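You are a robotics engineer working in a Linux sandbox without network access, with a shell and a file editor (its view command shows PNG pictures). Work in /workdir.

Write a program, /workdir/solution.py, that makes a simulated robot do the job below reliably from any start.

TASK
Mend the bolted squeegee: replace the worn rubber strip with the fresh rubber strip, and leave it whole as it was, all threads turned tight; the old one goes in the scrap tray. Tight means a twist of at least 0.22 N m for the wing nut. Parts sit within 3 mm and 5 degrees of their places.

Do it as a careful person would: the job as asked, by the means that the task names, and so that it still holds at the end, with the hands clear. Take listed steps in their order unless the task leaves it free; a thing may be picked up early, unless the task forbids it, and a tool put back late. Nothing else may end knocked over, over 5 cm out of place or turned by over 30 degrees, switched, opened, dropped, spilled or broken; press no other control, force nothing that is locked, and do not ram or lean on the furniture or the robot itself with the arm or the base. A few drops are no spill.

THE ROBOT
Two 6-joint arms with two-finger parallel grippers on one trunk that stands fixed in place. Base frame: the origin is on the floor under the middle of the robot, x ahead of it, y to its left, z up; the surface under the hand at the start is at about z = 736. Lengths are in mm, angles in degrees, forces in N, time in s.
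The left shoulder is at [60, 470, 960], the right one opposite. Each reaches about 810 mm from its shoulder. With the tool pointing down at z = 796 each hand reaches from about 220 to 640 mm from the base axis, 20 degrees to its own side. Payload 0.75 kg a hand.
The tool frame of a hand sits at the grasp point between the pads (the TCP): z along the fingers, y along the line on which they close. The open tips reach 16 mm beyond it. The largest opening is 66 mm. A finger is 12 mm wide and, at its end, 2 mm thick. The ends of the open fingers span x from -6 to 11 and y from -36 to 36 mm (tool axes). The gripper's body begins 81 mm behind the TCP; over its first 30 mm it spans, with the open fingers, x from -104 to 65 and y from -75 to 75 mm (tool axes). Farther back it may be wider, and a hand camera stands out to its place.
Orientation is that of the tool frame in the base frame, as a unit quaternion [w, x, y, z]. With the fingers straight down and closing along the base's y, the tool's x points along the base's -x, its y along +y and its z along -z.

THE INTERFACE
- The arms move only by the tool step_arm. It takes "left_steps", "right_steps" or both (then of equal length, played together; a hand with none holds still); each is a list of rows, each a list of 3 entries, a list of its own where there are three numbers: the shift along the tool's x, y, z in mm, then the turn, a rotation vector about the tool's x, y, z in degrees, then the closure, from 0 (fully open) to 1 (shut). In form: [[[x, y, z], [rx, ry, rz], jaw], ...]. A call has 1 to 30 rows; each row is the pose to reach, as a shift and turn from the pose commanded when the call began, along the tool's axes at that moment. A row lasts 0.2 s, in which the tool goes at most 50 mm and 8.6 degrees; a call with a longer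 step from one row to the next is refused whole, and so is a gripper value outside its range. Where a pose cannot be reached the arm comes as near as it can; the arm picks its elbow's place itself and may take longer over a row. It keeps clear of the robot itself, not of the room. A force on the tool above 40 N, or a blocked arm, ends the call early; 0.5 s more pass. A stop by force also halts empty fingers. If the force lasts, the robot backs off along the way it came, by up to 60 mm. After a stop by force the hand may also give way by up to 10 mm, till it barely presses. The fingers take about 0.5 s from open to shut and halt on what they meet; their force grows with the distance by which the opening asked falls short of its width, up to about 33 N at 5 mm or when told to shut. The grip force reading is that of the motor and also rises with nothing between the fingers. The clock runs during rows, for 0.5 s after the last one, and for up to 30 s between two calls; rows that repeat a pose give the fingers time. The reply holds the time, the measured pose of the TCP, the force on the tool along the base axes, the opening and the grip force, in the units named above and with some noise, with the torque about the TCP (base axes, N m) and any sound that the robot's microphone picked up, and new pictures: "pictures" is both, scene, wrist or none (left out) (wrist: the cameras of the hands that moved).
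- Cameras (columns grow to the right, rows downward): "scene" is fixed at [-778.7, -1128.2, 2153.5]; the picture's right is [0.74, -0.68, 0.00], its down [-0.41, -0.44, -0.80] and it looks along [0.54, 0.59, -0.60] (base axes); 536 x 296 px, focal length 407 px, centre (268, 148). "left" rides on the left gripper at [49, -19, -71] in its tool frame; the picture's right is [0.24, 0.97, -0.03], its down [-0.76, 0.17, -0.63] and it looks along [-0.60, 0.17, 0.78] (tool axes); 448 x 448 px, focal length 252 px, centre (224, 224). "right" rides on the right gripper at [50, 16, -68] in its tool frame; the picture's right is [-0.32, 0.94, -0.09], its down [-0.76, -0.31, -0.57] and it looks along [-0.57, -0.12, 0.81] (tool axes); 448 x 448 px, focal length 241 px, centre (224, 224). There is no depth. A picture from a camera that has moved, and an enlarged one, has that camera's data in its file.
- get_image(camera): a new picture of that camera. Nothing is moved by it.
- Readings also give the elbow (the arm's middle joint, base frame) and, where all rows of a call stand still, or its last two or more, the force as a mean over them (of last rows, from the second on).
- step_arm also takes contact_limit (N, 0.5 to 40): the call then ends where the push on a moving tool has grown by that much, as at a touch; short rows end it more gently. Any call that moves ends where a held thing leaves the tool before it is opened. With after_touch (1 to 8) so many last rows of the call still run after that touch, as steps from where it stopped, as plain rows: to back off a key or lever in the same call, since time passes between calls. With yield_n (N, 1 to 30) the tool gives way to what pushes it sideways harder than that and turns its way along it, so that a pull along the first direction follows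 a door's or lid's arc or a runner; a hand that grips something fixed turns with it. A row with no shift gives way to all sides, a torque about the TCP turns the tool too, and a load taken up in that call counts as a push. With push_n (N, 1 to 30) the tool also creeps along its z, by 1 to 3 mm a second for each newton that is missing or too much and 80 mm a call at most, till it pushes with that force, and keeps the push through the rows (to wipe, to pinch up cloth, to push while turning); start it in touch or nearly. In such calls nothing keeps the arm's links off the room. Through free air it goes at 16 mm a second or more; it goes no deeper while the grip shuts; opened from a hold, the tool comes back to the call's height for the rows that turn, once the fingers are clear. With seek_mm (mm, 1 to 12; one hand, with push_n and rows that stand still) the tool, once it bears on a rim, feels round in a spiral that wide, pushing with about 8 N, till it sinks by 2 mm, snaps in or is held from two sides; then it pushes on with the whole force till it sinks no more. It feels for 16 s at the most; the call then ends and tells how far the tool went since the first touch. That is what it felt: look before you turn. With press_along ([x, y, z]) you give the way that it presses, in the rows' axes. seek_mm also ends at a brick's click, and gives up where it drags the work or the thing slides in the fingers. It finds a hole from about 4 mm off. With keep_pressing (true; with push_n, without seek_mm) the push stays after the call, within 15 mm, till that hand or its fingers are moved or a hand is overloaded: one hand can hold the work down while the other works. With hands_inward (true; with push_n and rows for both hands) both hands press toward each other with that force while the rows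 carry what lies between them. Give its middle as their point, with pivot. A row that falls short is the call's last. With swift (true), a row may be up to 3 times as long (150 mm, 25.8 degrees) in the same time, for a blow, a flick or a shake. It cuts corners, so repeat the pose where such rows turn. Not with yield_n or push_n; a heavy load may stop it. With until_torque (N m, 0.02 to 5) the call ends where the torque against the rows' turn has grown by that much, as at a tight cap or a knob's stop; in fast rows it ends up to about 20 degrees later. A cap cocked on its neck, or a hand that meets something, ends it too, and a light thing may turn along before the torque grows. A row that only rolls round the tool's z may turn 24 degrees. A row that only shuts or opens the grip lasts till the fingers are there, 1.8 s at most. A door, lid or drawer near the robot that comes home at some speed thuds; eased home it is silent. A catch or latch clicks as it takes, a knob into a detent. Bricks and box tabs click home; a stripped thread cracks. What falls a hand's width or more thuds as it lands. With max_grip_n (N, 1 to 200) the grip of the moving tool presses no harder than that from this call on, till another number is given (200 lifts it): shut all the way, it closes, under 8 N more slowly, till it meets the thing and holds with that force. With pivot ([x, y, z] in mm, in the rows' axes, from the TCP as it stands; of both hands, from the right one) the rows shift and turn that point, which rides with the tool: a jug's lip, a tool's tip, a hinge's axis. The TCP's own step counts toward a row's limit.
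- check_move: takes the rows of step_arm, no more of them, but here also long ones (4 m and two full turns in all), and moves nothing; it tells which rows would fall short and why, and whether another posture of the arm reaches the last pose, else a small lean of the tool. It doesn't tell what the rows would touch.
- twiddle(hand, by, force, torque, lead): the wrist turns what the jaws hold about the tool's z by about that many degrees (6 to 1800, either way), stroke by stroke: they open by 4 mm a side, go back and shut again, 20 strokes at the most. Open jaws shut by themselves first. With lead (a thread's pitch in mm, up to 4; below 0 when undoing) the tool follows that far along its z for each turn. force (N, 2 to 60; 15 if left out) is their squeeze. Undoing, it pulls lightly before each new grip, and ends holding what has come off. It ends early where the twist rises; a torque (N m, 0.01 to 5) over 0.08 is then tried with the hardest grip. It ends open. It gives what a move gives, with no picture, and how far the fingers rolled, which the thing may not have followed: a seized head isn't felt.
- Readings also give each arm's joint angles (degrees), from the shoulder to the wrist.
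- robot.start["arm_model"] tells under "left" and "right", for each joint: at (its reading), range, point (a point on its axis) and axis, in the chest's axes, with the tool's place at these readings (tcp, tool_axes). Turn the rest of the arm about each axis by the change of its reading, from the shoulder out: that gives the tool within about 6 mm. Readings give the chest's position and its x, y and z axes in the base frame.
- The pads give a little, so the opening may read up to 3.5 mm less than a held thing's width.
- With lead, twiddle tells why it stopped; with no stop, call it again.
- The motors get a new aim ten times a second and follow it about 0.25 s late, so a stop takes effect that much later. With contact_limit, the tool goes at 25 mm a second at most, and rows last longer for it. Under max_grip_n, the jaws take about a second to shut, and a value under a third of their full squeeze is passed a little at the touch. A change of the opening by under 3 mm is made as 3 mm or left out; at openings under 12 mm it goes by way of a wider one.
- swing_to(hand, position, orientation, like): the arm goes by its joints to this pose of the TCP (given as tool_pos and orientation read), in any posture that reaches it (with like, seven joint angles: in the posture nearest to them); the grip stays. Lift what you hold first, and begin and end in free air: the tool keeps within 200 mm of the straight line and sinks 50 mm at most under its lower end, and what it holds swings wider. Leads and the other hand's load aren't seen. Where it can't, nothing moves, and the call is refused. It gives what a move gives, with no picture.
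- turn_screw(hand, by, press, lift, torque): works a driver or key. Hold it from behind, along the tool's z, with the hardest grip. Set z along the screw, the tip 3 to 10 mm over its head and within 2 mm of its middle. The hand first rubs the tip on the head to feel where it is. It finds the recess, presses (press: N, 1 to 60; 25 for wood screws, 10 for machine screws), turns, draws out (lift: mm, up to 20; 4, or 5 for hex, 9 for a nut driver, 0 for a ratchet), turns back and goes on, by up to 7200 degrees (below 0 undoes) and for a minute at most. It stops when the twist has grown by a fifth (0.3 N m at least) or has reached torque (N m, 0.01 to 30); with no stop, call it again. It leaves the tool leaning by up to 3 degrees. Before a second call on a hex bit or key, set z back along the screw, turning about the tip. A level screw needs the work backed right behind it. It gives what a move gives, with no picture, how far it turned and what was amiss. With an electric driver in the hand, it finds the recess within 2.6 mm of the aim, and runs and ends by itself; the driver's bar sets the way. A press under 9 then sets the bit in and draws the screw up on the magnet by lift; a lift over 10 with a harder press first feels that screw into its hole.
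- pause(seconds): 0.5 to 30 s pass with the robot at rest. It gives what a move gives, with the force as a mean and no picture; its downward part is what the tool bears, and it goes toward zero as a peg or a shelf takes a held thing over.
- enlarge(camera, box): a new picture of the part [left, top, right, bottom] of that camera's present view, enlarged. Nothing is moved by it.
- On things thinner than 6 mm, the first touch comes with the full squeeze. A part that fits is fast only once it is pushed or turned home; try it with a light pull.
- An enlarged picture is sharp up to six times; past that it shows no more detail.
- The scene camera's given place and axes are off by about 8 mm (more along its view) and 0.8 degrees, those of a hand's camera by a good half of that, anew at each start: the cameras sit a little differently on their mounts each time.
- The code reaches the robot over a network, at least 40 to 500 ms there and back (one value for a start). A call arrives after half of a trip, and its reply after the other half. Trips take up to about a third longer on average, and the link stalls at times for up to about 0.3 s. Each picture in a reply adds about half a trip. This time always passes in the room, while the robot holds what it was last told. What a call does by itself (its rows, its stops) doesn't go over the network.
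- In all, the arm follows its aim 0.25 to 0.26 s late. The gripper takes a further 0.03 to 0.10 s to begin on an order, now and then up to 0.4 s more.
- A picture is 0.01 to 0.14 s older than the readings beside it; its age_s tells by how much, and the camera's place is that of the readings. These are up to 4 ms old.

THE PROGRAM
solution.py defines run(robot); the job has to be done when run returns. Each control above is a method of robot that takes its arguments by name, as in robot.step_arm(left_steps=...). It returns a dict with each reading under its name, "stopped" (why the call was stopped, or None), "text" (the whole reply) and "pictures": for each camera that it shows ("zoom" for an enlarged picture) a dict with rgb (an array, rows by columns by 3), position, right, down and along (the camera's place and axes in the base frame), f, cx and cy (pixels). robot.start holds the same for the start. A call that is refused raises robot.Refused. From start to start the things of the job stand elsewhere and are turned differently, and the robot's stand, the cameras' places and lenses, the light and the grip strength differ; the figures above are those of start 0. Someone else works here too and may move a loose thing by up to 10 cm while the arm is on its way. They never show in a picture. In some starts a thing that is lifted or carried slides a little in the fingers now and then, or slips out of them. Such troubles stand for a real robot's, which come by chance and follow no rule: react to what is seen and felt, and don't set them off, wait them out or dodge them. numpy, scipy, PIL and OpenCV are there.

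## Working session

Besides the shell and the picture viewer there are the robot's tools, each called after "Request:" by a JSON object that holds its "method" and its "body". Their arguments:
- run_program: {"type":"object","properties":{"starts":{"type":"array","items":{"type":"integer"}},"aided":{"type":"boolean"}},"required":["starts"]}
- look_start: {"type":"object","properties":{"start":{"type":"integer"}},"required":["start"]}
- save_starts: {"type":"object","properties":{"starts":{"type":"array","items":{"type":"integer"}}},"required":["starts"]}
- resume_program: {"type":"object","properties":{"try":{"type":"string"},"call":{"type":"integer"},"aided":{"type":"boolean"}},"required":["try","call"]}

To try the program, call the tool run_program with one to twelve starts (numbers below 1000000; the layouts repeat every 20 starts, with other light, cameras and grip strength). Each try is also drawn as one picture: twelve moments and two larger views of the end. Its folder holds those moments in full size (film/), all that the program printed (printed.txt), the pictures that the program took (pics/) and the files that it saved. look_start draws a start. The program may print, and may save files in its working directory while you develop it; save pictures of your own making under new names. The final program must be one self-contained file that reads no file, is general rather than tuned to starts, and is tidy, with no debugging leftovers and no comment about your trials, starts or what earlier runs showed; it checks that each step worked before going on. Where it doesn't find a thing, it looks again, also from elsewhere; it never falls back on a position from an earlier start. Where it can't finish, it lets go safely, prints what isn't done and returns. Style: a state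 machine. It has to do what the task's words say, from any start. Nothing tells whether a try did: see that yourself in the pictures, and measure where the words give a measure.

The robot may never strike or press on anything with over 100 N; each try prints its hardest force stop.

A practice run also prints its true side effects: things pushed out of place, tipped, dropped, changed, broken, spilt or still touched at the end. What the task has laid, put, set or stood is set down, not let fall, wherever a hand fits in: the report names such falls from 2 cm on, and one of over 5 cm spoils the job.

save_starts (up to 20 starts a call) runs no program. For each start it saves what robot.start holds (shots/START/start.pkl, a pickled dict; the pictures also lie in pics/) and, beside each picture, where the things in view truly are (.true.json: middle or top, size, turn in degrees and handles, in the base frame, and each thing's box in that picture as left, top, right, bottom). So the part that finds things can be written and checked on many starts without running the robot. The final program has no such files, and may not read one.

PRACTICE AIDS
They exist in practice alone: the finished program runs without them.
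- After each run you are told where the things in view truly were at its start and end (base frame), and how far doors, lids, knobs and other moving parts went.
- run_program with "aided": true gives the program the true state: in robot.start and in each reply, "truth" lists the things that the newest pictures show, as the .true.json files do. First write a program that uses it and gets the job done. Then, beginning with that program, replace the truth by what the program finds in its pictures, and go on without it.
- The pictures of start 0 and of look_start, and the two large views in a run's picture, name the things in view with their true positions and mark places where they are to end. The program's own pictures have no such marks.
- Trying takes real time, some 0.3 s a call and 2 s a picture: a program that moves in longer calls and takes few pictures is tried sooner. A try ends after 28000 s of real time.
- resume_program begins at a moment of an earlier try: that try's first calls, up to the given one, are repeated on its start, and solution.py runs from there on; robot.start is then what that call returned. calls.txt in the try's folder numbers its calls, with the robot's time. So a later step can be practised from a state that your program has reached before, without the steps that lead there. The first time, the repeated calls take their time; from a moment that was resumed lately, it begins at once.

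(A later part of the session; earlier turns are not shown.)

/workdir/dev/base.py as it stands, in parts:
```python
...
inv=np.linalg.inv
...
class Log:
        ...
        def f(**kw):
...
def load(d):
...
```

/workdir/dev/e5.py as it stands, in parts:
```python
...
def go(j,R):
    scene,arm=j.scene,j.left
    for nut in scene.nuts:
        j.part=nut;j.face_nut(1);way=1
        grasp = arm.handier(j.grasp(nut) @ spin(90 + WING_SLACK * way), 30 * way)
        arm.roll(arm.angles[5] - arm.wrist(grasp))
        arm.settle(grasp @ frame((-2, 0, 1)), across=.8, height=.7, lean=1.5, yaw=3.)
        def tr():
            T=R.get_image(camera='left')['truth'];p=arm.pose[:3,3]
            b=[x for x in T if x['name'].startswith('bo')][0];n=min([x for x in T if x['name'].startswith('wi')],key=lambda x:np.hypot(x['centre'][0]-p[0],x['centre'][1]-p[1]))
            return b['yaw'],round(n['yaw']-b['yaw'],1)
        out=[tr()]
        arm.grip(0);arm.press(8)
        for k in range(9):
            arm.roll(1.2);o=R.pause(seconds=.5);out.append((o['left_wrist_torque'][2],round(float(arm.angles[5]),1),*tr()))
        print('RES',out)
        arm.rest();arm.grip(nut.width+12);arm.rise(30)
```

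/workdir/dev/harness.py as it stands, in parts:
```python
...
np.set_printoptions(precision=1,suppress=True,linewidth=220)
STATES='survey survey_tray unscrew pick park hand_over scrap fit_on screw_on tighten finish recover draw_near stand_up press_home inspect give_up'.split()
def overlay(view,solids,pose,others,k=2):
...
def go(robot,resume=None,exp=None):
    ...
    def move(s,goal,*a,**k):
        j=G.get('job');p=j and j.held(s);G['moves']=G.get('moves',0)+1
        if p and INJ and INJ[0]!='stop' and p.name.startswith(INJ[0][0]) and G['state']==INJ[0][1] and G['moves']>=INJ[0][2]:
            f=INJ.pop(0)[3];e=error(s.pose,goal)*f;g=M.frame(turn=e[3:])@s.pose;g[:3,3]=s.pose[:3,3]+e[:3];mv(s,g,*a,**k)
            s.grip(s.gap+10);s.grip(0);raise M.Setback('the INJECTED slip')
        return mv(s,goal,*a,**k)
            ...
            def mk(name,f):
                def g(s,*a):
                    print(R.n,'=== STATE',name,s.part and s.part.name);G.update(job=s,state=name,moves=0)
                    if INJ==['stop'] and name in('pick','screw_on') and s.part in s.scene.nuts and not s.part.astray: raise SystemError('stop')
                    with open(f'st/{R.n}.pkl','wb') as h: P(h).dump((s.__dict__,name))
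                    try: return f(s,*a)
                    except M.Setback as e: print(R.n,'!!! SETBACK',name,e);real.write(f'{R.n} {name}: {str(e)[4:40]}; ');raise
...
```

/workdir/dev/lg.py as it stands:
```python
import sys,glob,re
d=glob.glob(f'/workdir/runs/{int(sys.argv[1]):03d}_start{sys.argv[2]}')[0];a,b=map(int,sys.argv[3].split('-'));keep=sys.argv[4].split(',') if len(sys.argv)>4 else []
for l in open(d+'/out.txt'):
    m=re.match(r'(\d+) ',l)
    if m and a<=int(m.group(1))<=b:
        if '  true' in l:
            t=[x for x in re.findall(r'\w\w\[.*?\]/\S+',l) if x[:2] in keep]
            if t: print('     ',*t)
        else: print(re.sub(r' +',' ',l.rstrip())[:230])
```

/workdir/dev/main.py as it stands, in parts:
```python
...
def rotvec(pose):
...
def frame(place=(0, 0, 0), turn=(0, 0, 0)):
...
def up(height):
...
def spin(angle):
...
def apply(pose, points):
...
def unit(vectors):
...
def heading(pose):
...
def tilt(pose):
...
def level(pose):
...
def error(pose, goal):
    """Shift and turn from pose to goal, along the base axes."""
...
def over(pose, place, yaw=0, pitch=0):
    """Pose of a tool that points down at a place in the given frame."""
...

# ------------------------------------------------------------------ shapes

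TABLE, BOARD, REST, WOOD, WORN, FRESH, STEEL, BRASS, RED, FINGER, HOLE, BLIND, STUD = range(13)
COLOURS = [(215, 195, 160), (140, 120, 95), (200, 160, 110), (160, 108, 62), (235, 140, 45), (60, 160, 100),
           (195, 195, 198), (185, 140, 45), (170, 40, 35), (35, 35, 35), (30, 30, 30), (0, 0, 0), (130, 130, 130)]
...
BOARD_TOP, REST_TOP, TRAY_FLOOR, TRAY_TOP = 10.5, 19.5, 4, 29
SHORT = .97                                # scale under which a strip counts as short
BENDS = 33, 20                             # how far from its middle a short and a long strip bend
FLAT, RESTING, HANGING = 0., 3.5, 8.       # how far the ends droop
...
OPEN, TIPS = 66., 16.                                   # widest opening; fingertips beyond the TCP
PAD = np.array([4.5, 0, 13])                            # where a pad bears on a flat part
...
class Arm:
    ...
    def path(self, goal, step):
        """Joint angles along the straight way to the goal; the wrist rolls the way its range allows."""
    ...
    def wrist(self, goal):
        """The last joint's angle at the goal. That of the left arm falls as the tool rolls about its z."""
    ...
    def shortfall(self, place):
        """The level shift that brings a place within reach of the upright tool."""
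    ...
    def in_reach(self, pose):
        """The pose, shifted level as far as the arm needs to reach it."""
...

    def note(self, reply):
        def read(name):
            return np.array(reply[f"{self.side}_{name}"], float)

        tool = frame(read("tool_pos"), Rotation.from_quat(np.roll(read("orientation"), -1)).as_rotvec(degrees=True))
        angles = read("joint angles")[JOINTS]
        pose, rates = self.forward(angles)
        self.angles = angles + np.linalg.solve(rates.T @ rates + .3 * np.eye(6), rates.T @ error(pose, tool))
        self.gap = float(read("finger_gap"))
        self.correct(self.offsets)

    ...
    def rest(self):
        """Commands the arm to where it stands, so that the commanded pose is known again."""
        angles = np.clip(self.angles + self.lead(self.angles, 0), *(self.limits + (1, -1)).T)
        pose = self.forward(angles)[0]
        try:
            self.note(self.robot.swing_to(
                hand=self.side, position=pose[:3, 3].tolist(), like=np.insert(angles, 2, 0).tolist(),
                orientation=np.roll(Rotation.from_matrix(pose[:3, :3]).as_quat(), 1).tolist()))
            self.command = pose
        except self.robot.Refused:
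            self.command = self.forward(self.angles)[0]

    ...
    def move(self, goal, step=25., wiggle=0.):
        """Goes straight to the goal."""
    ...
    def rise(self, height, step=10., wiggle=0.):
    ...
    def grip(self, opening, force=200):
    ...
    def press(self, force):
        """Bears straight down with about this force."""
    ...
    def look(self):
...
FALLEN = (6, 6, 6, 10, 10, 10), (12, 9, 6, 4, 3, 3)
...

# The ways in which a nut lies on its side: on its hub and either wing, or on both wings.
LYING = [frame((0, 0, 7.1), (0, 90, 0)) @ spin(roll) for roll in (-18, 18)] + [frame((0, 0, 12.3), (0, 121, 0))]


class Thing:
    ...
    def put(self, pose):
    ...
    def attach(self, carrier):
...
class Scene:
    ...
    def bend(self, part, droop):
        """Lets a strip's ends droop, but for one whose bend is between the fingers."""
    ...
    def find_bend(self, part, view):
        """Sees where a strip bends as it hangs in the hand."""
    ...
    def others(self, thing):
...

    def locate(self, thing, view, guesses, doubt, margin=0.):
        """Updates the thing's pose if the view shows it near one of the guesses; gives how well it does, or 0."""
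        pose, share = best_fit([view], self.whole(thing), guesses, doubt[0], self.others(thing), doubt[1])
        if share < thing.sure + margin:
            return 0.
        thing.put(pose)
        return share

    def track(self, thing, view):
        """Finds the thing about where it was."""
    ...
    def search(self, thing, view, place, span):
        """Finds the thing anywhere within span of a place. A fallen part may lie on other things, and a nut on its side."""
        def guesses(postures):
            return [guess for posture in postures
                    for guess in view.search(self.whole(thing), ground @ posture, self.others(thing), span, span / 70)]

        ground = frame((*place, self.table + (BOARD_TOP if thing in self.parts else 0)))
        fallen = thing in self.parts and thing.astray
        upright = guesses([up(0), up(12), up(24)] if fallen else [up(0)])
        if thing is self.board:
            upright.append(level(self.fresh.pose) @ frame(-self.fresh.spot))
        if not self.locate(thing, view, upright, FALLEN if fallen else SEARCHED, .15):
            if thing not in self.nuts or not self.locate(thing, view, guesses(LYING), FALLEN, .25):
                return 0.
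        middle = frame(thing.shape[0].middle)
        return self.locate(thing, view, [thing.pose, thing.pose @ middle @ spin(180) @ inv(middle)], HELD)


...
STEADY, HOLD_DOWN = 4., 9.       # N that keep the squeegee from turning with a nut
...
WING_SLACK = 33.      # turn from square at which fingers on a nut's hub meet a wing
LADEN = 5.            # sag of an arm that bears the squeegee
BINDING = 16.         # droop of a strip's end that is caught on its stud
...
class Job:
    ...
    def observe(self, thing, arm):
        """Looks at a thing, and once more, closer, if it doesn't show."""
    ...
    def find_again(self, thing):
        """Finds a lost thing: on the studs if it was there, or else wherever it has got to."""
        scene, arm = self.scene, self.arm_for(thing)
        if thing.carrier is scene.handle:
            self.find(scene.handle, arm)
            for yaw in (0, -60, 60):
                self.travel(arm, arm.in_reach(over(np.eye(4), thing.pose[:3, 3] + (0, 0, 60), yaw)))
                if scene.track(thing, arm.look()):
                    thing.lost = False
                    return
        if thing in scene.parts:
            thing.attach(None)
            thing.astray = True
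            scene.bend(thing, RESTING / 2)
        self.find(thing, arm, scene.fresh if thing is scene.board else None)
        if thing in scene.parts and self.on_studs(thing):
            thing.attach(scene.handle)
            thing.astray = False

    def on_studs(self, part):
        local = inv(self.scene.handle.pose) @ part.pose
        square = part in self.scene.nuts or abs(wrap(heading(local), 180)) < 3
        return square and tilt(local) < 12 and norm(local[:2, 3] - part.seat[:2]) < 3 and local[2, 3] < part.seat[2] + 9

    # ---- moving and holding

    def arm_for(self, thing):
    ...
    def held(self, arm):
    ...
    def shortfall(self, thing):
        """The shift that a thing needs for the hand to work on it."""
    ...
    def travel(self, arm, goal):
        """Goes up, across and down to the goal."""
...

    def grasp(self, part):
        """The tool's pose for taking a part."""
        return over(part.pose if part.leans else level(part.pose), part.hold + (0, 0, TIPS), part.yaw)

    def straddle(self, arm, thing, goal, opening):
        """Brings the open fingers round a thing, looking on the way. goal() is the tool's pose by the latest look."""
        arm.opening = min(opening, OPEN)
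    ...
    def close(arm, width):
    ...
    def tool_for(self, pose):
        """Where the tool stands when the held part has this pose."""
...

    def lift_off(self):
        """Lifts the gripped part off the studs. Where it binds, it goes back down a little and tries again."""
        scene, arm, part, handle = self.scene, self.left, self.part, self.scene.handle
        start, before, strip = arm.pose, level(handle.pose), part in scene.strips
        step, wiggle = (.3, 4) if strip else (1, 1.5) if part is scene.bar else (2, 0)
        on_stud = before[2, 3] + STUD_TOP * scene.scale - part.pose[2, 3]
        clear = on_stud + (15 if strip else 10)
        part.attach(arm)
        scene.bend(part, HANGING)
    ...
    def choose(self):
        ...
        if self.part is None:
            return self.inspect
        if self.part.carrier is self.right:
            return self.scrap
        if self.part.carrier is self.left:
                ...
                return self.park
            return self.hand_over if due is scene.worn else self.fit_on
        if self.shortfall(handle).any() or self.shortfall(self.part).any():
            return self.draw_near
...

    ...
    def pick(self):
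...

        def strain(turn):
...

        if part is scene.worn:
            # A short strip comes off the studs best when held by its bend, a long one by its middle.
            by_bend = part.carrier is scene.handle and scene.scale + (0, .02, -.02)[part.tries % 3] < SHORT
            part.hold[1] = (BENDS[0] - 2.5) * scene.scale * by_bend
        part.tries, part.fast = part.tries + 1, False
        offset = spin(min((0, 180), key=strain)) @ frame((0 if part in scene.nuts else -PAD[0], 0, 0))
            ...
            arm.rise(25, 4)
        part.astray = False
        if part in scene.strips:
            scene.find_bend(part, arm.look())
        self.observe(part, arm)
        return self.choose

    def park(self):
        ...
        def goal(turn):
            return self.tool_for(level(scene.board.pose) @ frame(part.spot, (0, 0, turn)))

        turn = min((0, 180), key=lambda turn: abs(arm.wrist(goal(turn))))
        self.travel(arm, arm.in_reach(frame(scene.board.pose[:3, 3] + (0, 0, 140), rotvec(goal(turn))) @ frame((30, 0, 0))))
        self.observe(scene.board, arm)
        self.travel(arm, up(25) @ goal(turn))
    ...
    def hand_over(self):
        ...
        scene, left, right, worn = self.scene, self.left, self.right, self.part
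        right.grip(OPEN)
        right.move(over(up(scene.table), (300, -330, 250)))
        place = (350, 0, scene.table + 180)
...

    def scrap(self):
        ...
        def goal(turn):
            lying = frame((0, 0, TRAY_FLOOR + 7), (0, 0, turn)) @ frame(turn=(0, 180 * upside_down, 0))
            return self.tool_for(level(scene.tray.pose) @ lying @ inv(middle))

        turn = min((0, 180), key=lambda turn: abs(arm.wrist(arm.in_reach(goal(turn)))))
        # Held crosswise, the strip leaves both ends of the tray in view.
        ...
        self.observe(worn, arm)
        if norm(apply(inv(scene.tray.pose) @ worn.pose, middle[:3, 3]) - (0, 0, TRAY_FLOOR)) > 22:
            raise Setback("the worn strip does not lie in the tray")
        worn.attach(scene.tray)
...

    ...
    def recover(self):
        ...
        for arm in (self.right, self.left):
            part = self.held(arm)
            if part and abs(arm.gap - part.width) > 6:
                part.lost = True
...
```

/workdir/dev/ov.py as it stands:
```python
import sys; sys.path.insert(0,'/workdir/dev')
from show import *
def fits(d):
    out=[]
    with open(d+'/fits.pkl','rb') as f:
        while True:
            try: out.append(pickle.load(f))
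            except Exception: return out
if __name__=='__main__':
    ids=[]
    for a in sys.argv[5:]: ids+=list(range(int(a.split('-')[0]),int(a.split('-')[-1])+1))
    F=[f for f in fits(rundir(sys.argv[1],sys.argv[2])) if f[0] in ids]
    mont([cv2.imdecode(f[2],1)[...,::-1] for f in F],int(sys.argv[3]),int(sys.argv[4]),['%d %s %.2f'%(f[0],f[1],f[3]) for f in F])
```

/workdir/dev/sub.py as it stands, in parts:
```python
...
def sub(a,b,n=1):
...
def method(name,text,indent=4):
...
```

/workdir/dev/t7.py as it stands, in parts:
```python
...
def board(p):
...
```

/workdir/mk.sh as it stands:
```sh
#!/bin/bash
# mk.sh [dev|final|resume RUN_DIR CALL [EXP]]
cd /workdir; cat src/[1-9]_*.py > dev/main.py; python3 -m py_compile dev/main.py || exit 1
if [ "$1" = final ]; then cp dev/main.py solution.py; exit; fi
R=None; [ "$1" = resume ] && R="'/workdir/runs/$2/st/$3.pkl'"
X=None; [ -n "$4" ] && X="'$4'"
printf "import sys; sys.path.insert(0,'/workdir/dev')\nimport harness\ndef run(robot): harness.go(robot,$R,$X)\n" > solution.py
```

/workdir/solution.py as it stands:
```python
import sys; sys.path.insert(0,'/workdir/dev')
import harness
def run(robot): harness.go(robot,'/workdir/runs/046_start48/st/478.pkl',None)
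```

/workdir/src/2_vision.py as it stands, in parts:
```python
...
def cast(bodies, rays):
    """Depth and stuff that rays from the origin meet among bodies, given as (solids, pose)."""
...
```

View /workdir/pics/m.png

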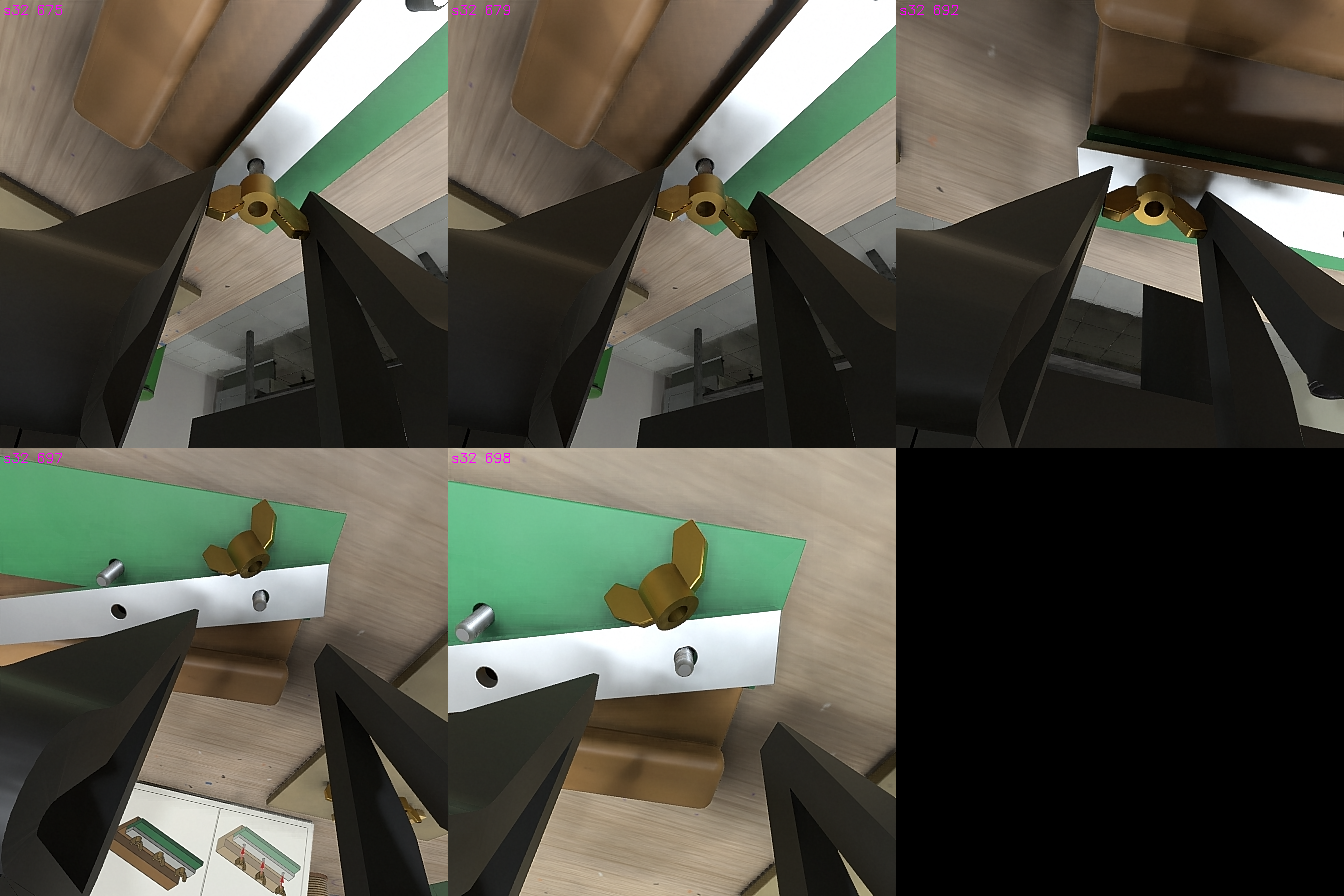

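```bash
cd /workdir; grep " l move" runs/048_start48/out.txt | sed 's/\[ */[/g; s/  */ /g' | awk '{printf "%s:%s ", $1,$10}' | cut -c1-1800; echo; python3 dev/lg.py 48 48 586-616 wo | cut -c1-150; sed -n 1,12p dev/show.py; grep -n "def load" -A8 dev/base.py
```

```text
479:-0.5 481:0.4 482:0.4 484:-0.1 485:0.2 492:-1.5 494:1.4 497:1.1 498:-1.8 504:0.6 505:1.3 507:1.4 509:0.1 510:-0.5 513:1.6 515:1.3 516:2.2 518:2.5 519:1. 521:1.3 522:0.3 524:0.9 526:0.6 527:-0.6 528:0.3 530:0.1 531:0.6 536:1. 542:-0.7 543:-0. 545:1. 546:1.3 548:-0.2 549:-1.4 560:1.9 563:-1.2 565:0.2 568:-2. 570:0.2 573:-1.2 575:-0.5 577:1.1 583:-0.5 584:0.7 586:-0.5 587:-1. 592:-2.7 593:-1.9 596:1.6 597:-0.7 598:-2.2 603:-1.6 604:0.3 606:0.8 608:-0.3 609:0.1 611:2.1 612:-1.9 614:-2. 616:-1.6 617:0. 618:-0.2 620:0.5 621:-0.7 624:-1.5 629:-0.3 630:-0.2 632:-0.2 633:-0.8 644:-0. 645:-0.9 651:1.2 677:6.2 678:6.2 680:6.7 681:6.5 690:0.1 693:5.7 694:6.3 700:6.3 701:6.1 703:5.6 704:6.6 707:6.2 708:3.7 717:-0. 720:5.6 721:4.3 722:4.9 725:5.3 751:5.5 753:4.6 754:-0.8 756:2.9 758:5.1 759:0.6 761:3.8 762:5.8 763:0.8 765:5.4 766:5.2 767:0.2 769:1.4 771:3. 772:8.4 773:8.6 775:1.5 776:8.4 789:8.6 791:9.1 792:6.1 793:-3.6 796:5.9 802:3.6 803:5.5 805:5.3 807:5. 808:-7.1 821:5.9 823:6.7 825:6.6 826:5.3 829:6.3 858:2.9 860:-0. 862:4. 864:5.1 865:-0.4 867:5.7 868:6. 869:0.1 871:6.6 872:5.1 873:-0.7 875:3.7 

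586 l move [350. 120. 912.1] err [-0.9 0.2 -0.5 -0.5 0.4 0. ] q5 -65
587 l move [350. 0. 912.1] err [ 0.9 -0.1 -1. -0.1 -0.1 0.2] q5 -60
588 l grip 55 55.6
589 l grip 0 49.2
589 !!! SETBACK hand_over the INJECTED slip
589 === STATE recover worn strip
590 r grip 66 66.0
591 r move [ 300. -422.9 982.1] err [ 2.9 -1.9 0.1 -0.1 -0.2 -0.1] q5 11
592 l move [349.3 59.4 912.3] err [ 2.2 2. -2.7 -0.1 0.2 0.2] q5 -62
593 l move [300. 423.1 982.1] err [-1.2 -0.6 -1.9 0.4 0.1 -0. ] q5 14
593 === STATE hand_over worn strip
594 r grip 66 66.0
595 r move [ 300. -330. 982.1] err [ 1.6 1. 1.5 -0.1 0. -0. ] q5 30
596 l move [350. 120. 912.1] err [ 0.4 -1.1 1.6 0.1 0.1 -0. ] q5 54
597 l move [350. 120. 912.1] err [-0.3 -0.2 -0.7 -0.2 0.1 0.3] q5 -65
598 l move [350. 0. 912.1] err [ 0.8 -0.6 -2.2 -0.1 0.1 0.1] q5 -60
      wo[369, -34, 912]/-33/94
599 SEE worn strip 0.16 FAIL [385.9 -19.8 902.7] h 165.0 d [-0.2 -1.1 -0.2 0.2 1. 0.9] loc [-24.9 11.5 19.2]
599 SEE worn strip 0.26 FAIL [382.7 -13. 900.8] h -89.1 d [ 2.6 -0.8 -2. -6.5 0.2 -0.1] loc [-24.9 11.5 19.2]
600 SEE worn strip 0.14 FAIL [385.6 -20.5 902.8] h 174.3 d [-0.5 -1.8 -0. 0. 0.9 0.1] loc [-24.9 11.5 19.2]
600 SEE worn strip 0.22 FAIL [370.3 -13.4 901.5] h 141.3 d [ 2.2 -1.3 -1.3 1.3 2. 0.7] loc [-24.9 11.5 19.2]
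600 !!! SETBACK hand_over the worn strip is not where it was
600 === STATE recover worn strip
601 r grip 66 66.0
602 r move [ 300. -422.9 982.1] err [ 1.3 -1. -0.1 0.2 -0.3 -0. ] q5 11
603 l move [349.3 60.6 914.4] err [ 0. 0.1 -1.6 0.2 0.2 0.1] q5 -63
604 l move [300. 423.1 982.1] err [-0.2 1.2 0.3 0.2 -0.1 0.2] q5 14
604 === STATE park worn strip
606 l move [504.5 372.7 870.7] err [ 0.8 0.1 0.8 -0.1 0.1 0.1] q5 -78
      wo[501, 342, 838]/-85/31
607 SEE parts board 0.64 [501.3 343.4 730.8] h -4.4 d [-1.1 0.7 0.2 0.1 -1.3 -0.2]
608 l move [611.7 359.8 832.1] err [ 0.9 -0.7 -0.3 -0.1 -0.1 0.2] q5 -80
609 l move [611.7 359.8 793.5] err [ 0.2 -0.2 0.1 0.1 -0.1 0.2] q5 -80
      wo[609, 323, 775]/-86/30
610 SEE worn strip 0.23 FAIL [621.5 340. 773.7] h -3.5 d [ 0.1 -0.3 -0.6 -2.6 0.2 1.1] loc [-24.9 11.5 19.2]
610 SEE worn strip 0.45 FAIL [626.4 338.1 762.4] h 1.4 d [ 5.3 2.1 -5.5 -5.4 -2.8 5.9] loc [-24.9 11.5 19.2]
611 l move [611.7 359.8 778.5] err [ 1.9 -1.8 2.1 -0.1 -0.3 -0.2] q5 -79
612 l move [611.7 359.8 768. ] err [-1.5 -1.9 -3.6 -0.1 -0. 0.1] q5 -80
613 l grip 56 55.6
614 l move [613.3 360.2 798.9] err [-1. -0. -2. 0. 0.2 0.1] q5 -80
      wo[608, 318, 755]/-94/1
615 SEE worn strip 0.58 [626.8 331.5 749.7] h -3.6 d [ 4. -4.5 -2.6 -0.2 0.1 0.9]
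615 === STATE pick worn strip
616 l move [614.3 360.2 832.1] err [-0.2 0.1 -1.6 0. 0.2 -0.1] q5 -80
import sys; sys.path.insert(0,'/workdir/dev')
from base import *
import cv2,glob
def rundir(n,s): return glob.glob(f'/workdir/runs/{int(n):03d}_start{s}')[0]
def pics(d):
    return [(i,c,p,l) for i,l in enumerate(load(d)) for c,p in l[2].get('pictures',{}).items()]
def mont(ims,cols=4,sz=400,labels=None,out='/workdir/pics/m.png'):
    rows=(len(ims)+cols-1)//cols;W=np.zeros((rows*sz,cols*sz,3),np.uint8)
    for i,im in enumerate(ims):
        k=sz/max(im.shape[:2]);im=cv2.resize(np.ascontiguousarray(im),None,fx=k,fy=k,interpolation=cv2.INTER_AREA if k<1 else cv2.INTER_CUBIC)[:sz,:sz]
        if im.ndim==2: im=np.dstack([im]*3)
        im=np.ascontiguousarray(im)
44:def load(d):
45-    L=[]
46-    with open(d+'/log.pkl','rb') as f:
47-        while True:
48-            try:L.append(pickle.load(f))
49-            except Exception:break
50-    return L
51-class Arm:
52-    def __init__(s,robot,h):
```

```bash
cd /workdir; for s in 38 40 46; do grep -A12 "STATE scrap" runs/046_start$s/out.txt | grep "r move" | head -2 | cut -c1-90; done; cat > dev/p1.py <<'EOF'
import sys; sys.path.insert(0,'/workdir/dev')
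from sub import *
sub("""        right.grip(OPEN)
        right.move(over""","""        right.rest()
        right.grip(OPEN)
        right.move(over""")
sub("""            part = self.held(arm)
            if part and abs""","""            arm.rest()
            part = self.held(arm)
            if part and abs""")
sub("so that the commanded pose is known again.","so that the commanded pose is known again after a stop of either arm.")
EOF
python3 dev/p1.py; python3 - <<'EOF'
s=open('/workdir/dev/base.py').read()
s=s.replace("""def load(d):
    L=[]
""","""def load(d):
    import os
    k=min([int(f[:-4]) for f in os.listdir(d+'/st')] or [0]) if os.path.isdir(d+'/st') else 0
    L=[('none',{},{},0)]*(k if k>5 else 0)
""")
open('/workdir/dev/base.py','w').write(s)
EOF
echo "[('cl','park',1,.5),('wo','hand_over',3,.65),('wo','scrap',1,.5),('fr','fit_on',4,1),('fr','fit_on',2,.85),('cl','fit_on',2,.15),('cl','fit_on',2,.8),'stop']" > dev/inject;  c=$(grep "STATE pick clamp" runs/046_start40/out.txt | head -1| cut -d' ' -f1); ./mk.sh resume 046_start40 $c; echo $c
```

```text
646 r move [ 473.2 -166.8  874.6] err [ 0.4 -0.3  5.2 -0.2 -0.7 -0. ] q5 41
648 r move [ 477.2 -131.7  844.9] err [ 1.2  0.4  5.5 -0.1 -1.   0.1] q5 -44
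606 r move [ 359.1 -102.3  860.8] err [ 1.3 -0.7  0.4  0.1 -0.1  0.3] q5 69
608 r move [ 351.5 -121.1  832.4] err [ 0.6  0.1 -0.4 -0.1 -0.1  0.2] q5 -23
543 r move [ 447.1 -268.8  858. ] err [-0.7 -2.8  3.3  0.2 -0.3 -0.5] q5 39
545 r move [ 445.8 -266.4  830.4] err [-0.1 -2.1  4.3  0.1 -0.6 -0.5] q5 -52
518
```

Request:
{"method": "resume_program", "body": {"try": "046_start40", "call": 518, "aided": true}}

```text
start 40: the program ran to its end; ended at 1872 s after 833 calls; force stops 0; side effects: none; picture: runs/049_start40/film.png
truly, at the start (base frame, mm): bolted squeegee middle [403.0, 166.0, 756.0], turned -98.0 degrees; fresh rubber strip middle [338.0, 451.0, 758.0], turned -96.0 degrees; clamp bar middle [373.0, 170.0, 761.0], turned -97.0 degrees; wing nut middle [373.0, 170.0, 777.0], turned -23.0 degrees; wing nut middle [364.0, 100.0, 777.0], turned -13.0 degrees; worn rubber strip middle [361.0, 172.0, 753.0], turned -97.0 degrees; scrap top [362.0, -98.0, 740.0], turned -108.0 degrees; scrap tray middle [362.0, -98.0, 750.0], turned -108.0 degrees; squeegee parts board middle [445.0, 440.0, 746.0], turned -96.0 degrees; leaflet middle [701.0, 69.0, 869.0], turned -96.0 degrees
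truly, at the end (base frame, mm): bolted squeegee middle [386.0, 177.0, 756.0], turned -103.0 degrees; fresh rubber strip middle [345.0, 187.0, 753.0], turned -103.0 degrees; clamp bar middle [357.0, 183.0, 761.0], turned 77.0 degrees; wing nut middle [373.0, 253.0, 776.0], turned -10.0 degrees; wing nut middle [357.0, 184.0, 776.0], turned -17.0 degrees; wing nut middle [340.0, 115.0, 776.0], turned -146.0 degrees; worn rubber strip middle [361.0, -97.0, 744.0], turned 71.0 degrees; scrap top [364.0, -98.0, 740.0], turned -109.0 degrees; squeegee parts board middle [445.0, 440.0, 746.0], turned -96.0 degrees; scrap tray middle [364.0, -98.0, 750.0], turned -109.0 degrees
537 park: INJECTED slip; 609 hand_over: INJECTED slip; 659 scrap: INJECTED slip; 706 fit_on: INJECTED slip; 773 fit_on: clamp bar does not go onto the studs; 1172 pick: wing nut is not where it was; Done: the fresh strip is clamped, the wing nuts are tight an
```

```bash
cd /workdir; python3 dev/story.py 49
```

```text
049_start40  518:pick.cl 534:park.cl
  !537 park the INJECTED slip cl[308,177,740]/-98/180 545:pick.cl 555:park.cl 567:pick.wo 602:hand_over.wo
  !609 hand_over the INJECTED slip wo[340,141,748]/-97/18 617:pick.wo 636:hand_over.wo 656:scrap.wo
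  !659 scrap the INJECTED slip wo[365,-41,765]/-23/180 668:pick.wo 679:scrap.wo 688:pick.fr 698:fit_on.fr
  !706 fit_on the INJECTED slip 714:press_home.fr 728:pick.cl fr[364,168,753]/-96/0 740:fit_on.cl
  !773 fit_on the clamp bar does not go onto the studs 778:fit_on.cl cl[338,171,797]/83/180 804:press_home.cl 818:pick.wi 829:fit_on.wi 867:screw_on.wi 986:tighten.wi 996:pick.wi 1006:fit_on.wi 1037:screw_on.wi 1157:tighten.wi 1167:pick.wi
  !1172 pick the wing nut is not where it was wi[374,249,776]/-8/0 wi[360,179,776]/-15/0 wi[565,349,758]/85/0 1180:pick.wi 1190:fit_on.wi 1224:screw_on.wi 1337:tighten.wi 1347:inspect.No
 Done: the fresh strip is clamped, the wing nuts are tight and the worn strip is in the scrap tray.
```

```bash
cd /workdir; python3 dev/tq.py 49 | head -1; python3 - <<'EOF'
s=open('/workdir/dev/harness.py').read()
s=s.replace("""        if p and INJ and INJ[0]!='stop' and p.name.startswith(INJ[0][0]) and G['state']==INJ[0][1] and G['moves']>=INJ[0][2]:
            f=INJ.pop(0)[3];""","""        I=p and next((i for i in INJ if i!='stop' and p.name.startswith(i[0])),None)
        if I and G['state']==I[1] and G['moves']>=I[2]:
            INJ.remove(I);f=I[3];""")
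s=s.replace("if INJ==['stop'] and name in('pick','screw_on') and s.part in s.scene.nuts and not s.part.astray:","if 'stop' in INJ and name in('pick','screw_on') and s.part in s.scene.nuts and not s.part.astray and s.scene.bar.fast:")
open('/workdir/dev/harness.py','w').write(s)
EOF
echo "[('fr','fit_on',4,.8),('fr','fit_on',2,.85),('fr','fit_on',3,1),('cl','fit_on',2,.15),('cl','fit_on',2,.75),('cl','fit_on',4,.93),'stop']" > dev/inject;  c=$(grep "STATE pick fresh" runs/046_start56/out.txt | head -1| cut -d' ' -f1); ./mk.sh resume 046_start56 $c; echo $c
```

```text
40 991 T0.03>0.09 q37 nut36 sq1 Fz2 | 1162 T0.05>-0.18 q34 nut33 sq1 Fz1 | 1342 T-0.03>0.05 q12 nut13 sq0 Fz3
587
```

Request:
{"method": "resume_program", "body": {"try": "046_start56", "call": 587, "aided": true}}

```text
start 56: the program ran to its end; ended at 1304 s after 215 calls; force stops 0; side effects: none; picture: runs/050_start56/film.png
truly, at the start (base frame, mm): bolted squeegee middle [346.0, 265.0, 767.0], turned -66.0 degrees; fresh rubber strip middle [322.0, 541.0, 770.0], turned -85.0 degrees; clamp bar middle [317.0, 252.0, 773.0], turned -65.0 degrees; wing nut middle [286.0, 320.0, 788.0], turned -66.0 degrees; wing nut middle [317.0, 252.0, 789.0], turned -109.0 degrees; wing nut middle [348.0, 184.0, 789.0], turned 130.0 degrees; worn rubber strip middle [305.0, 247.0, 764.0], turned -65.0 degrees; scrap top [445.0, -63.0, 750.0], turned -68.0 degrees; scrap tray middle [445.0, -63.0, 760.0], turned -68.0 degrees; squeegee parts board middle [434.0, 551.0, 757.0], turned -85.0 degrees
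truly, at the end (base frame, mm): bolted squeegee middle [349.0, 267.0, 767.0], turned -64.0 degrees; fresh rubber strip middle [302.0, 243.0, 770.0], turned -64.0 degrees; clamp bar middle [404.0, 549.0, 771.0], turned 95.0 degrees; wing nut middle [515.0, 471.0, 769.0], turned -85.0 degrees; worn rubber strip middle [445.0, -62.0, 755.0], turned 112.0 degrees; scrap top [445.0, -63.0, 750.0], turned -68.0 degrees; squeegee parts board middle [434.0, 551.0, 757.0], turned -85.0 degrees
605 fit_on: INJECTED slip; 671 pick:  hand out of reach, approached as fa; 682 pick:  hand out of reach, approached as fa; 693 pick:  hand out of reach, approached as fa; 704 pick:  hand out of reach, approached as fa; 715 pick:  hand out of reach, approached as fa; 726 pick:  hand out of reach, approached as fa; 737 pick:  hand out of reach, approached as fa; 748 pick:  hand out of reach, approached as fa; 759 pick:  hand out of reach, approached as fa; 770 pick:  hand out of reach, approached as fa; 781 pick:  hand out of reach, approached as fa; 792 pick:  hand out of reach, approached as fa; Not done: the wing nut is not fast in its place.
```

```bash
cd /workdir; python3 dev/story.py 50
```

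```text
050_start56  587:pick.fr 597:fit_on.fr
  !605 fit_on the INJECTED slip fr[302,243,770]/-64/56 665:pick.fr
  !671 pick left hand out of reach, approached as far as the arm can: row 2 ( 677:pick.fr fr[302,243,770]/-64/56
  !682 pick left hand out of reach, approached as far as the arm can: row 3 ( 688:pick.fr fr[302,243,770]/-64/56
  !693 pick left hand out of reach, approached as far as the arm can: row 2 ( 699:pick.fr fr[302,243,770]/-64/56
  !704 pick left hand out of reach, approached as far as the arm can: row 2 ( 710:pick.fr fr[302,243,770]/-64/56
  !715 pick left hand out of reach, approached as far as the arm can: row 3 ( 721:pick.fr fr[302,243,770]/-64/57
  !726 pick left hand out of reach, approached as far as the arm can: row 3 ( 732:pick.fr fr[302,243,770]/-64/57
  !737 pick left hand out of reach, approached as far as the arm can: row 2 ( 743:pick.fr fr[302,243,770]/-64/57
  !748 pick left hand out of reach, approached as far as the arm can: row 2 ( 754:pick.fr fr[302,243,770]/-64/57
  !759 pick left hand out of reach, approached as far as the arm can: row 2 ( 765:pick.fr fr[302,243,770]/-64/57
  !770 pick left hand out of reach, approached as far as the arm can: row 2 ( 776:pick.fr fr[302,243,770]/-64/57
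  !781 pick left hand out of reach, approached as far as the arm can: row 2 ( 787:pick.fr fr[302,243,770]/-64/57
  !792 pick left hand out of reach, approached as far as the arm can: row 2 ( 798:give_up.fr
 Not done: the fresh strip is not fast in its place.
 Not done: the clamp bar is not fast in its place.
 Not done: the wing nut is not fast in its place.
 Not done: the wing nut is not fast in its place.
 Not done: the wing nut is not fast in its place.
```

```bash
cd /workdir; python3 dev/lg.py 50 56 606-666 | grep SEE | cut -c1-120 | sed -n '1,4p;$p'; python3 dev/mm.py 2 500 50:56:613,615o
```

```text
613 SEE fresh strip 0.26 FAIL [282.4 228.7 777.3] h -155.9 d [-3.6 -2.2 -1.4 -3.5 -0.7 4.1]
615 SEE fresh strip 0.23 FAIL [318. 234.2 755.5] h 17.4 d [-0. -1.6 0.7 0.8 -1.1 -2.6]
617 SEE fresh strip 0.44 FAIL [320.1 249.4 754.5] h 26.7 d [ 3. 0.3 -0.2 1. -6.5 -3.4]
619 SEE fresh strip no guess
665 SEE fresh strip 0.93 [313.2 237.4 776.2] h 24.4 d [ 0.1 -0.1 -0.1 0.8 -0.8 0.1]
```

View /workdir/pics/m.png

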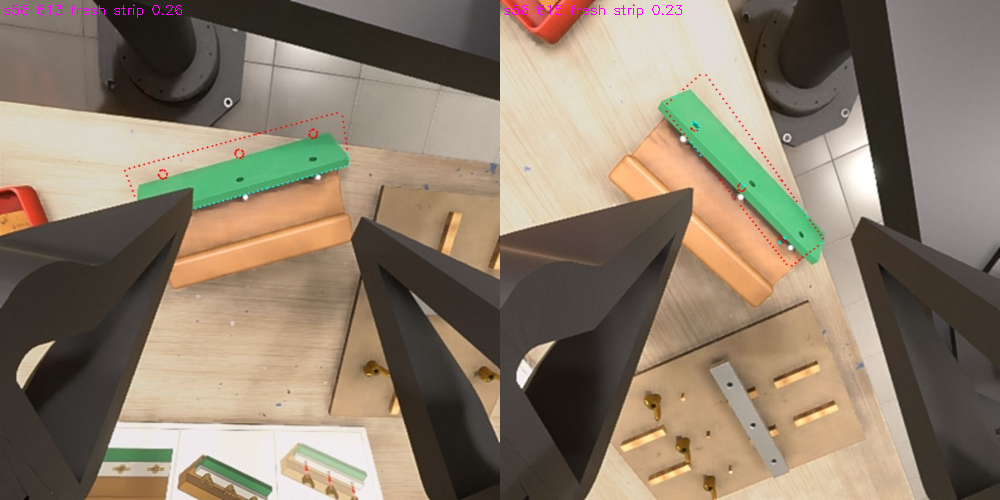

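```bash
cd /workdir; python3 - <<'EOF'
import pickle,glob,numpy as np
s=pickle.load(open(sorted(glob.glob('shots/*/start.pkl'))[0],'rb'));m=s['arm_model']['left']
print(m['range']);print(np.round(m['point']).tolist(),m['tcp'])
EOF
grep "SETBACK pick" runs/050_start56/out.txt | head -1 | cut -c1-400
```

```text
[[-175.0, 175.0], [-104.0, 70.0], [0.0, 0.0], [2.0, 178.0], [-175.0, 175.0], [-105.0, 126.0], [-175.0, 175.0]]
[[60.0, 470.0, -48.0], [60.0, 470.0, 0.0], [60.0, 470.0, 0.0], [101.0, 454.0, 303.0], [286.0, 380.0, 311.0], [379.0, 342.0, 315.0], [378.0, 343.0, 210.0]] [377.1, 343.6, 115.3]
671 !!! SETBACK pick left hand out of reach, approached as far as the arm can: row 2 (row 2: the arm would meet the robot's body; short by 3.0 mm and 0.0 degrees)
```

```bash
cd /workdir; cat > dev/p1.py <<'EOF'
import sys; sys.path.insert(0,'/workdir/dev')
from sub import *
sub('''

# ------------------------------------------------------------------ shapes
''','''

def steepened(tool, pivot, lean):
    """The tool's pose, turned about a point till it leans no more than this from straight down."""
    excess = max(180 - tilt(tool) - lean, 0)
    return frame(pivot, unit(np.cross(tool[:3, 2], (0, 0, -1))) * excess) @ frame(-pivot) @ tool


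# ------------------------------------------------------------------ shapes
''')
sub("""
# The ways in which a nut lies on its side: on its hub and either wing, or on both wings.
LYING = [frame((0, 0, 7.1), (0, 90, 0)) @ spin(roll) for roll in (-18, 18)] + [frame((0, 0, 12.3), (0, 121, 0))]
""","""
# How parts lie that have tipped over: a nut on its hub and one wing or both, a flat part against something or on edge.
ON_SIDE = [frame((0, 0, 7.1), (0, 90, 0)) @ spin(roll) for roll in (-18, 18)] + [frame((0, 0, 12.3), (0, 121, 0))]
ON_EDGE = [frame((0, 0, 10 - roll / 7), (0, roll, 0)) for roll in (-85, -55, -30, 30, 55, 85)]
""")
sub("A fallen part may lie on other things, and a nut on its side.","A fallen part may lie on other things or have tipped over.")
sub("""            if thing not in self.nuts or not self.locate(thing, view, guesses(LYING), FALLEN, .25):""",
"""            if not fallen or not self.locate(thing, view, guesses(ON_SIDE if thing in self.nuts else ON_EDGE), FALLEN, .2):""")
sub("""    def locate(self, thing,""",'''    def crowding(self, part, y):
        """How far other things stand above fingertips that take a flat part this far from its middle."""
        tips = apply(part.pose, [part.hold * (1, 0, 1) + (side * (part.width / 2 + out), y + along, 0)
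                                 for side, out, along in product((-1, 1), (2, 5, 8), range(-8, 9, 4))])
        eye = tips.mean(0) + (0, 0, 3000)
        depth = cast([(shape, frame(-eye) @ pose) for shape, pose in self.others(part)], unit(tips - eye))[0]
        return max(0, *(norm(tips - eye, axis=1) - depth))

    def locate(self, thing,''')
sub('''    def note(self, reply):''','''    def strain(self, pose):
        """A measure of how hard the pose is to take."""
        reached = self.in_reach(pose)
        return 10 * norm(error(pose, reached)) + abs(self.wrist(reached))

    def note(self, reply):''')
method('grasp','''
    def grasp(self, part):
        """The tool's pose for taking a part."""
        pose = part.pose if part.leans else level(part.pose)
        return steepened(over(pose, part.hold + (0, 0, TIPS), part.yaw), apply(pose, part.hold), LEAN)
''')
sub('''    def lift_off(self):''','''    def tool_for_setting(self, pose):
        """Likewise, but where the tool would lean too far, the part is left on an edge from which it sinks into the pose."""
        tool, footprint = self.tool_for(pose), apply(pose, self.part.shape[0].points * (1, 1, 0))
        return steepened(tool, footprint[np.argmax(footprint @ tool[:3, 2])], NUT_LEAN if self.part in self.scene.nuts else LEAN)

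    def lift_off(self):''')
sub("LADEN = 5. ","LEAN, NUT_LEAN = 28., 45.        # how far the tool may lean near the table; and when it stands a nut up\nLADEN = 5. ")
sub("""            return self.tool_for(level(scene.board.pose) @ frame(part.spot, (0, 0, turn)))

        turn = min((0, 180), key=lambda turn: abs(arm.wrist(goal(turn))))
        self.travel(arm, arm.in_reach(frame(scene.board.pose[:3, 3] + (0, 0, 140), rotvec(goal(turn))) @ frame((30, 0, 0))))
""","""            return self.tool_for_setting(level(scene.board.pose) @ frame(part.spot, (0, 0, turn)))

        turn = min((0, 180), key=lambda turn: arm.strain(goal(turn)))
        above = over(up(140), scene.board.pose[:3, 3], heading(goal(turn)) + 180)
        self.travel(arm, arm.in_reach(above @ frame((30, 0, 0))))
""")
sub("""            return self.tool_for(level(scene.tray.pose) @ lying @ inv(middle))

        turn = min((0, 180), key=lambda turn: abs(arm.wrist(arm.in_reach(goal(turn)))))""","""            return self.tool_for_setting(level(scene.tray.pose) @ lying @ inv(middle))

        turn = min((0, 180), key=lambda turn: arm.strain(goal(turn)))""")
sub("""        if norm(apply(inv(scene.tray.pose) @ worn.pose, middle[:3, 3]) - (0, 0, TRAY_FLOOR)) > 22:
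""","""        if not self.in_tray(worn):
""")
sub("""        if thing in scene.parts and self.on_studs(thing):
            thing.attach(scene.handle)
            thing.astray = False
""","""        if thing in scene.parts and self.on_studs(thing):
            thing.attach(scene.handle)
            thing.astray = False
        elif thing is scene.worn and self.in_tray(thing):
            thing.attach(scene.tray)
            thing.astray = False

    def in_tray(self, part):
        return norm(apply(inv(self.scene.tray.pose) @ part.pose, part.shape[0].middle) - (0, 0, TRAY_FLOOR)) < 22
""")
sub("""        if self.shortfall(handle).any() or self.shortfall(self.part).any():""","""        if tilt(self.part.pose) > (42, 25)[self.part.tries % 2]:
            return self.pick_tipped
        if self.shortfall(handle).any() or self.shortfall(self.part).any():""")
sub("""        if part is scene.worn:
            # A short strip comes off the studs best when held by its bend, a long one by its middle.
            by_bend = part.carrier is scene.handle and scene.scale + (0, .02, -.02)[part.tries % 3] < SHORT
            part.hold[1] = (BENDS[0] - 2.5) * scene.scale * by_bend
""","""        part.hold[1] = 0
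        if part is scene.worn and part.carrier is scene.handle:
            # A short strip comes off the studs best when held by its bend, a long one by its middle.
            by_bend = scene.scale + (0, .02, -.02)[part.tries % 3] < SHORT
            part.hold[1] = (BENDS[0] - 2.5) * scene.scale * by_bend
        elif part.astray and part.carrier is None and part not in scene.nuts:
            part.hold[1] = min((0, 20, -20, 40, -40), key=lambda y: scene.crowding(part, y) + abs(y) / 10)
""")
sub("""        part.astray = False
        if part in scene.strips:
            scene.find_bend(part, arm.look())
        self.observe(part, arm)
        return self.choose
""",'''        part.astray = part is not scene.worn and part.hold[1] != 0
        if part in scene.strips:
            scene.find_bend(part, arm.look())
        self.observe(part, arm)
        return self.choose

    def pick_tipped(self):
        """Takes up a part that has tipped over: a nut by its wing tips, down at the ground, a flat part by its faces."""
        scene, part = self.scene, self.part
        arm, nut = self.arm_for(part), part in scene.nuts

        def goal(choice):
            if not nut:
                place = apply(part.pose, part.hold * (1, 0, 1) + (0, 25, 0))
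                return over(up(TIPS), place, heading(part.pose @ spin(90)) + choice) @ frame((-PAD[0], 0, 0))
            tips = apply(part.pose, (0, 0, 17 * scene.scale))
            tips[2] = min(apply(part.pose, solid.points)[:, 2].min() for solid in part.shape) + 2.5
            return over(np.eye(4), tips, heading(part.pose @ frame(turn=(0, -90, 0))), choice) @ up(-TIPS)

        part.tries, part.astray = part.tries + 1, True
        choice = min((LEAN, LEAN / 2, 0, -LEAN / 2) if nut else (0, 180), key=lambda c: arm.strain(goal(c)) - 3 * c * nut)
        self.straddle(arm, part, lambda: goal(choice), part.width + 12)
        if nut:
            arm.press(STEADY)
        self.close(arm, part.width if nut else 9 * scene.scale)
        if not nut:
            upright = -np.degrees(np.arctan(part.pose[2, 2] / part.pose[2, 0]))
            part.put(part.pose @ frame(part.hold, (0, upright, 0)) @ frame(-part.hold))
        part.attach(arm)
        scene.bend(part, FLAT)
        arm.rise(45, 5)
        scene.track(part, arm.look())
        return self.choose
''')
EOF
python3 dev/p1.py; sed -i 's/stand_up/pick_tipped/' dev/harness.py; ./mk.sh resume 046_start56 587
```

```text
(no output)
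```

Request:
{"method": "resume_program", "body": {"try": "046_start56", "call": 587, "aided": true}}

```text
start 56: the program ran to its end; ended at 1503 s after 329 calls; force stops 0; side effects: none; picture: runs/051_start56/film.png
truly, at the start (base frame, mm): bolted squeegee middle [346.0, 265.0, 767.0], turned -66.0 degrees; fresh rubber strip middle [322.0, 541.0, 770.0], turned -85.0 degrees; clamp bar middle [317.0, 252.0, 773.0], turned -65.0 degrees; wing nut middle [286.0, 320.0, 788.0], turned -66.0 degrees; wing nut middle [317.0, 252.0, 789.0], turned -109.0 degrees; wing nut middle [348.0, 184.0, 789.0], turned 130.0 degrees; worn rubber strip middle [305.0, 247.0, 764.0], turned -65.0 degrees; scrap top [445.0, -63.0, 750.0], turned -68.0 degrees; scrap tray middle [445.0, -63.0, 760.0], turned -68.0 degrees; squeegee parts board middle [434.0, 551.0, 757.0], turned -85.0 degrees
truly, at the end (base frame, mm): bolted squeegee middle [358.0, 273.0, 767.0], turned -66.0 degrees; fresh rubber strip middle [317.0, 255.0, 764.0], turned -66.0 degrees; clamp bar middle [329.0, 260.0, 773.0], turned -65.0 degrees; worn rubber strip middle [445.0, -62.0, 755.0], turned 112.0 degrees; scrap top [445.0, -63.0, 750.0], turned -68.0 degrees; scrap tray middle [445.0, -63.0, 760.0], turned -68.0 degrees; squeegee parts board middle [434.0, 551.0, 757.0], turned -85.0 degrees; leaflet middle [746.0, 303.0, 879.0], turned -85.0 degrees
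605 fit_on: INJECTED slip; 622 pick_tipped: fingers shut on 12 mm, not on 10 mm; 649 park: fresh strip is not where it was; 670 fit_on: INJECTED slip; 693 fit_on: INJECTED slip; 718 fit_on: squeegee is not where it was; 790 fit_on: INJECTED slip; 812 fit_on: INJECTED slip; 841 fit_on: INJECTED slip; SystemError: stop
```

```bash
cd /workdir; python3 dev/story.py 51 | cut -c1-250
```

```text
051_start56  587:pick.fr 597:fit_on.fr
  !605 fit_on the INJECTED slip fr[300,244,769]/-64/52 613:pick_tipped.fr
  !622 pick_tipped the fingers shut on 12 mm, not on 10 mm 628:pick_tipped.fr fr[303,244,770]/-64/58 637:park.fr
  !649 park the fresh strip is not where it was fr[320,541,769]/-79/0 657:pick.fr 666:fit_on.fr
  !670 fit_on the INJECTED slip fr[283,278,758]/-66/18 678:pick.fr 688:fit_on.fr
  !693 fit_on the INJECTED slip fr[273,233,751]/-62/0 701:pick.fr 714:fit_on.fr
  !718 fit_on the squeegee is not where it was fr[309,255,961]/2/20 735:fit_on.fr 759:press_home.fr 773:pick.cl 786:fit_on.cl
  !790 fit_on the INJECTED slip cl[380,501,770]/70/8 798:pick.cl 808:fit_on.cl
  !812 fit_on the INJECTED slip cl[304,297,775]/-28/8 822:pick.cl 833:fit_on.cl
  !841 fit_on the INJECTED slip cl[329,259,773]/-66/0 857:pick.cl 869:fit_on.cl 902:press_home.cl 916:pick.wi
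 if 'stop' in INJ and name in('pick','screw_on') and s.part in s.scene.nuts and not s.part.astray and
 SystemError: stop
```

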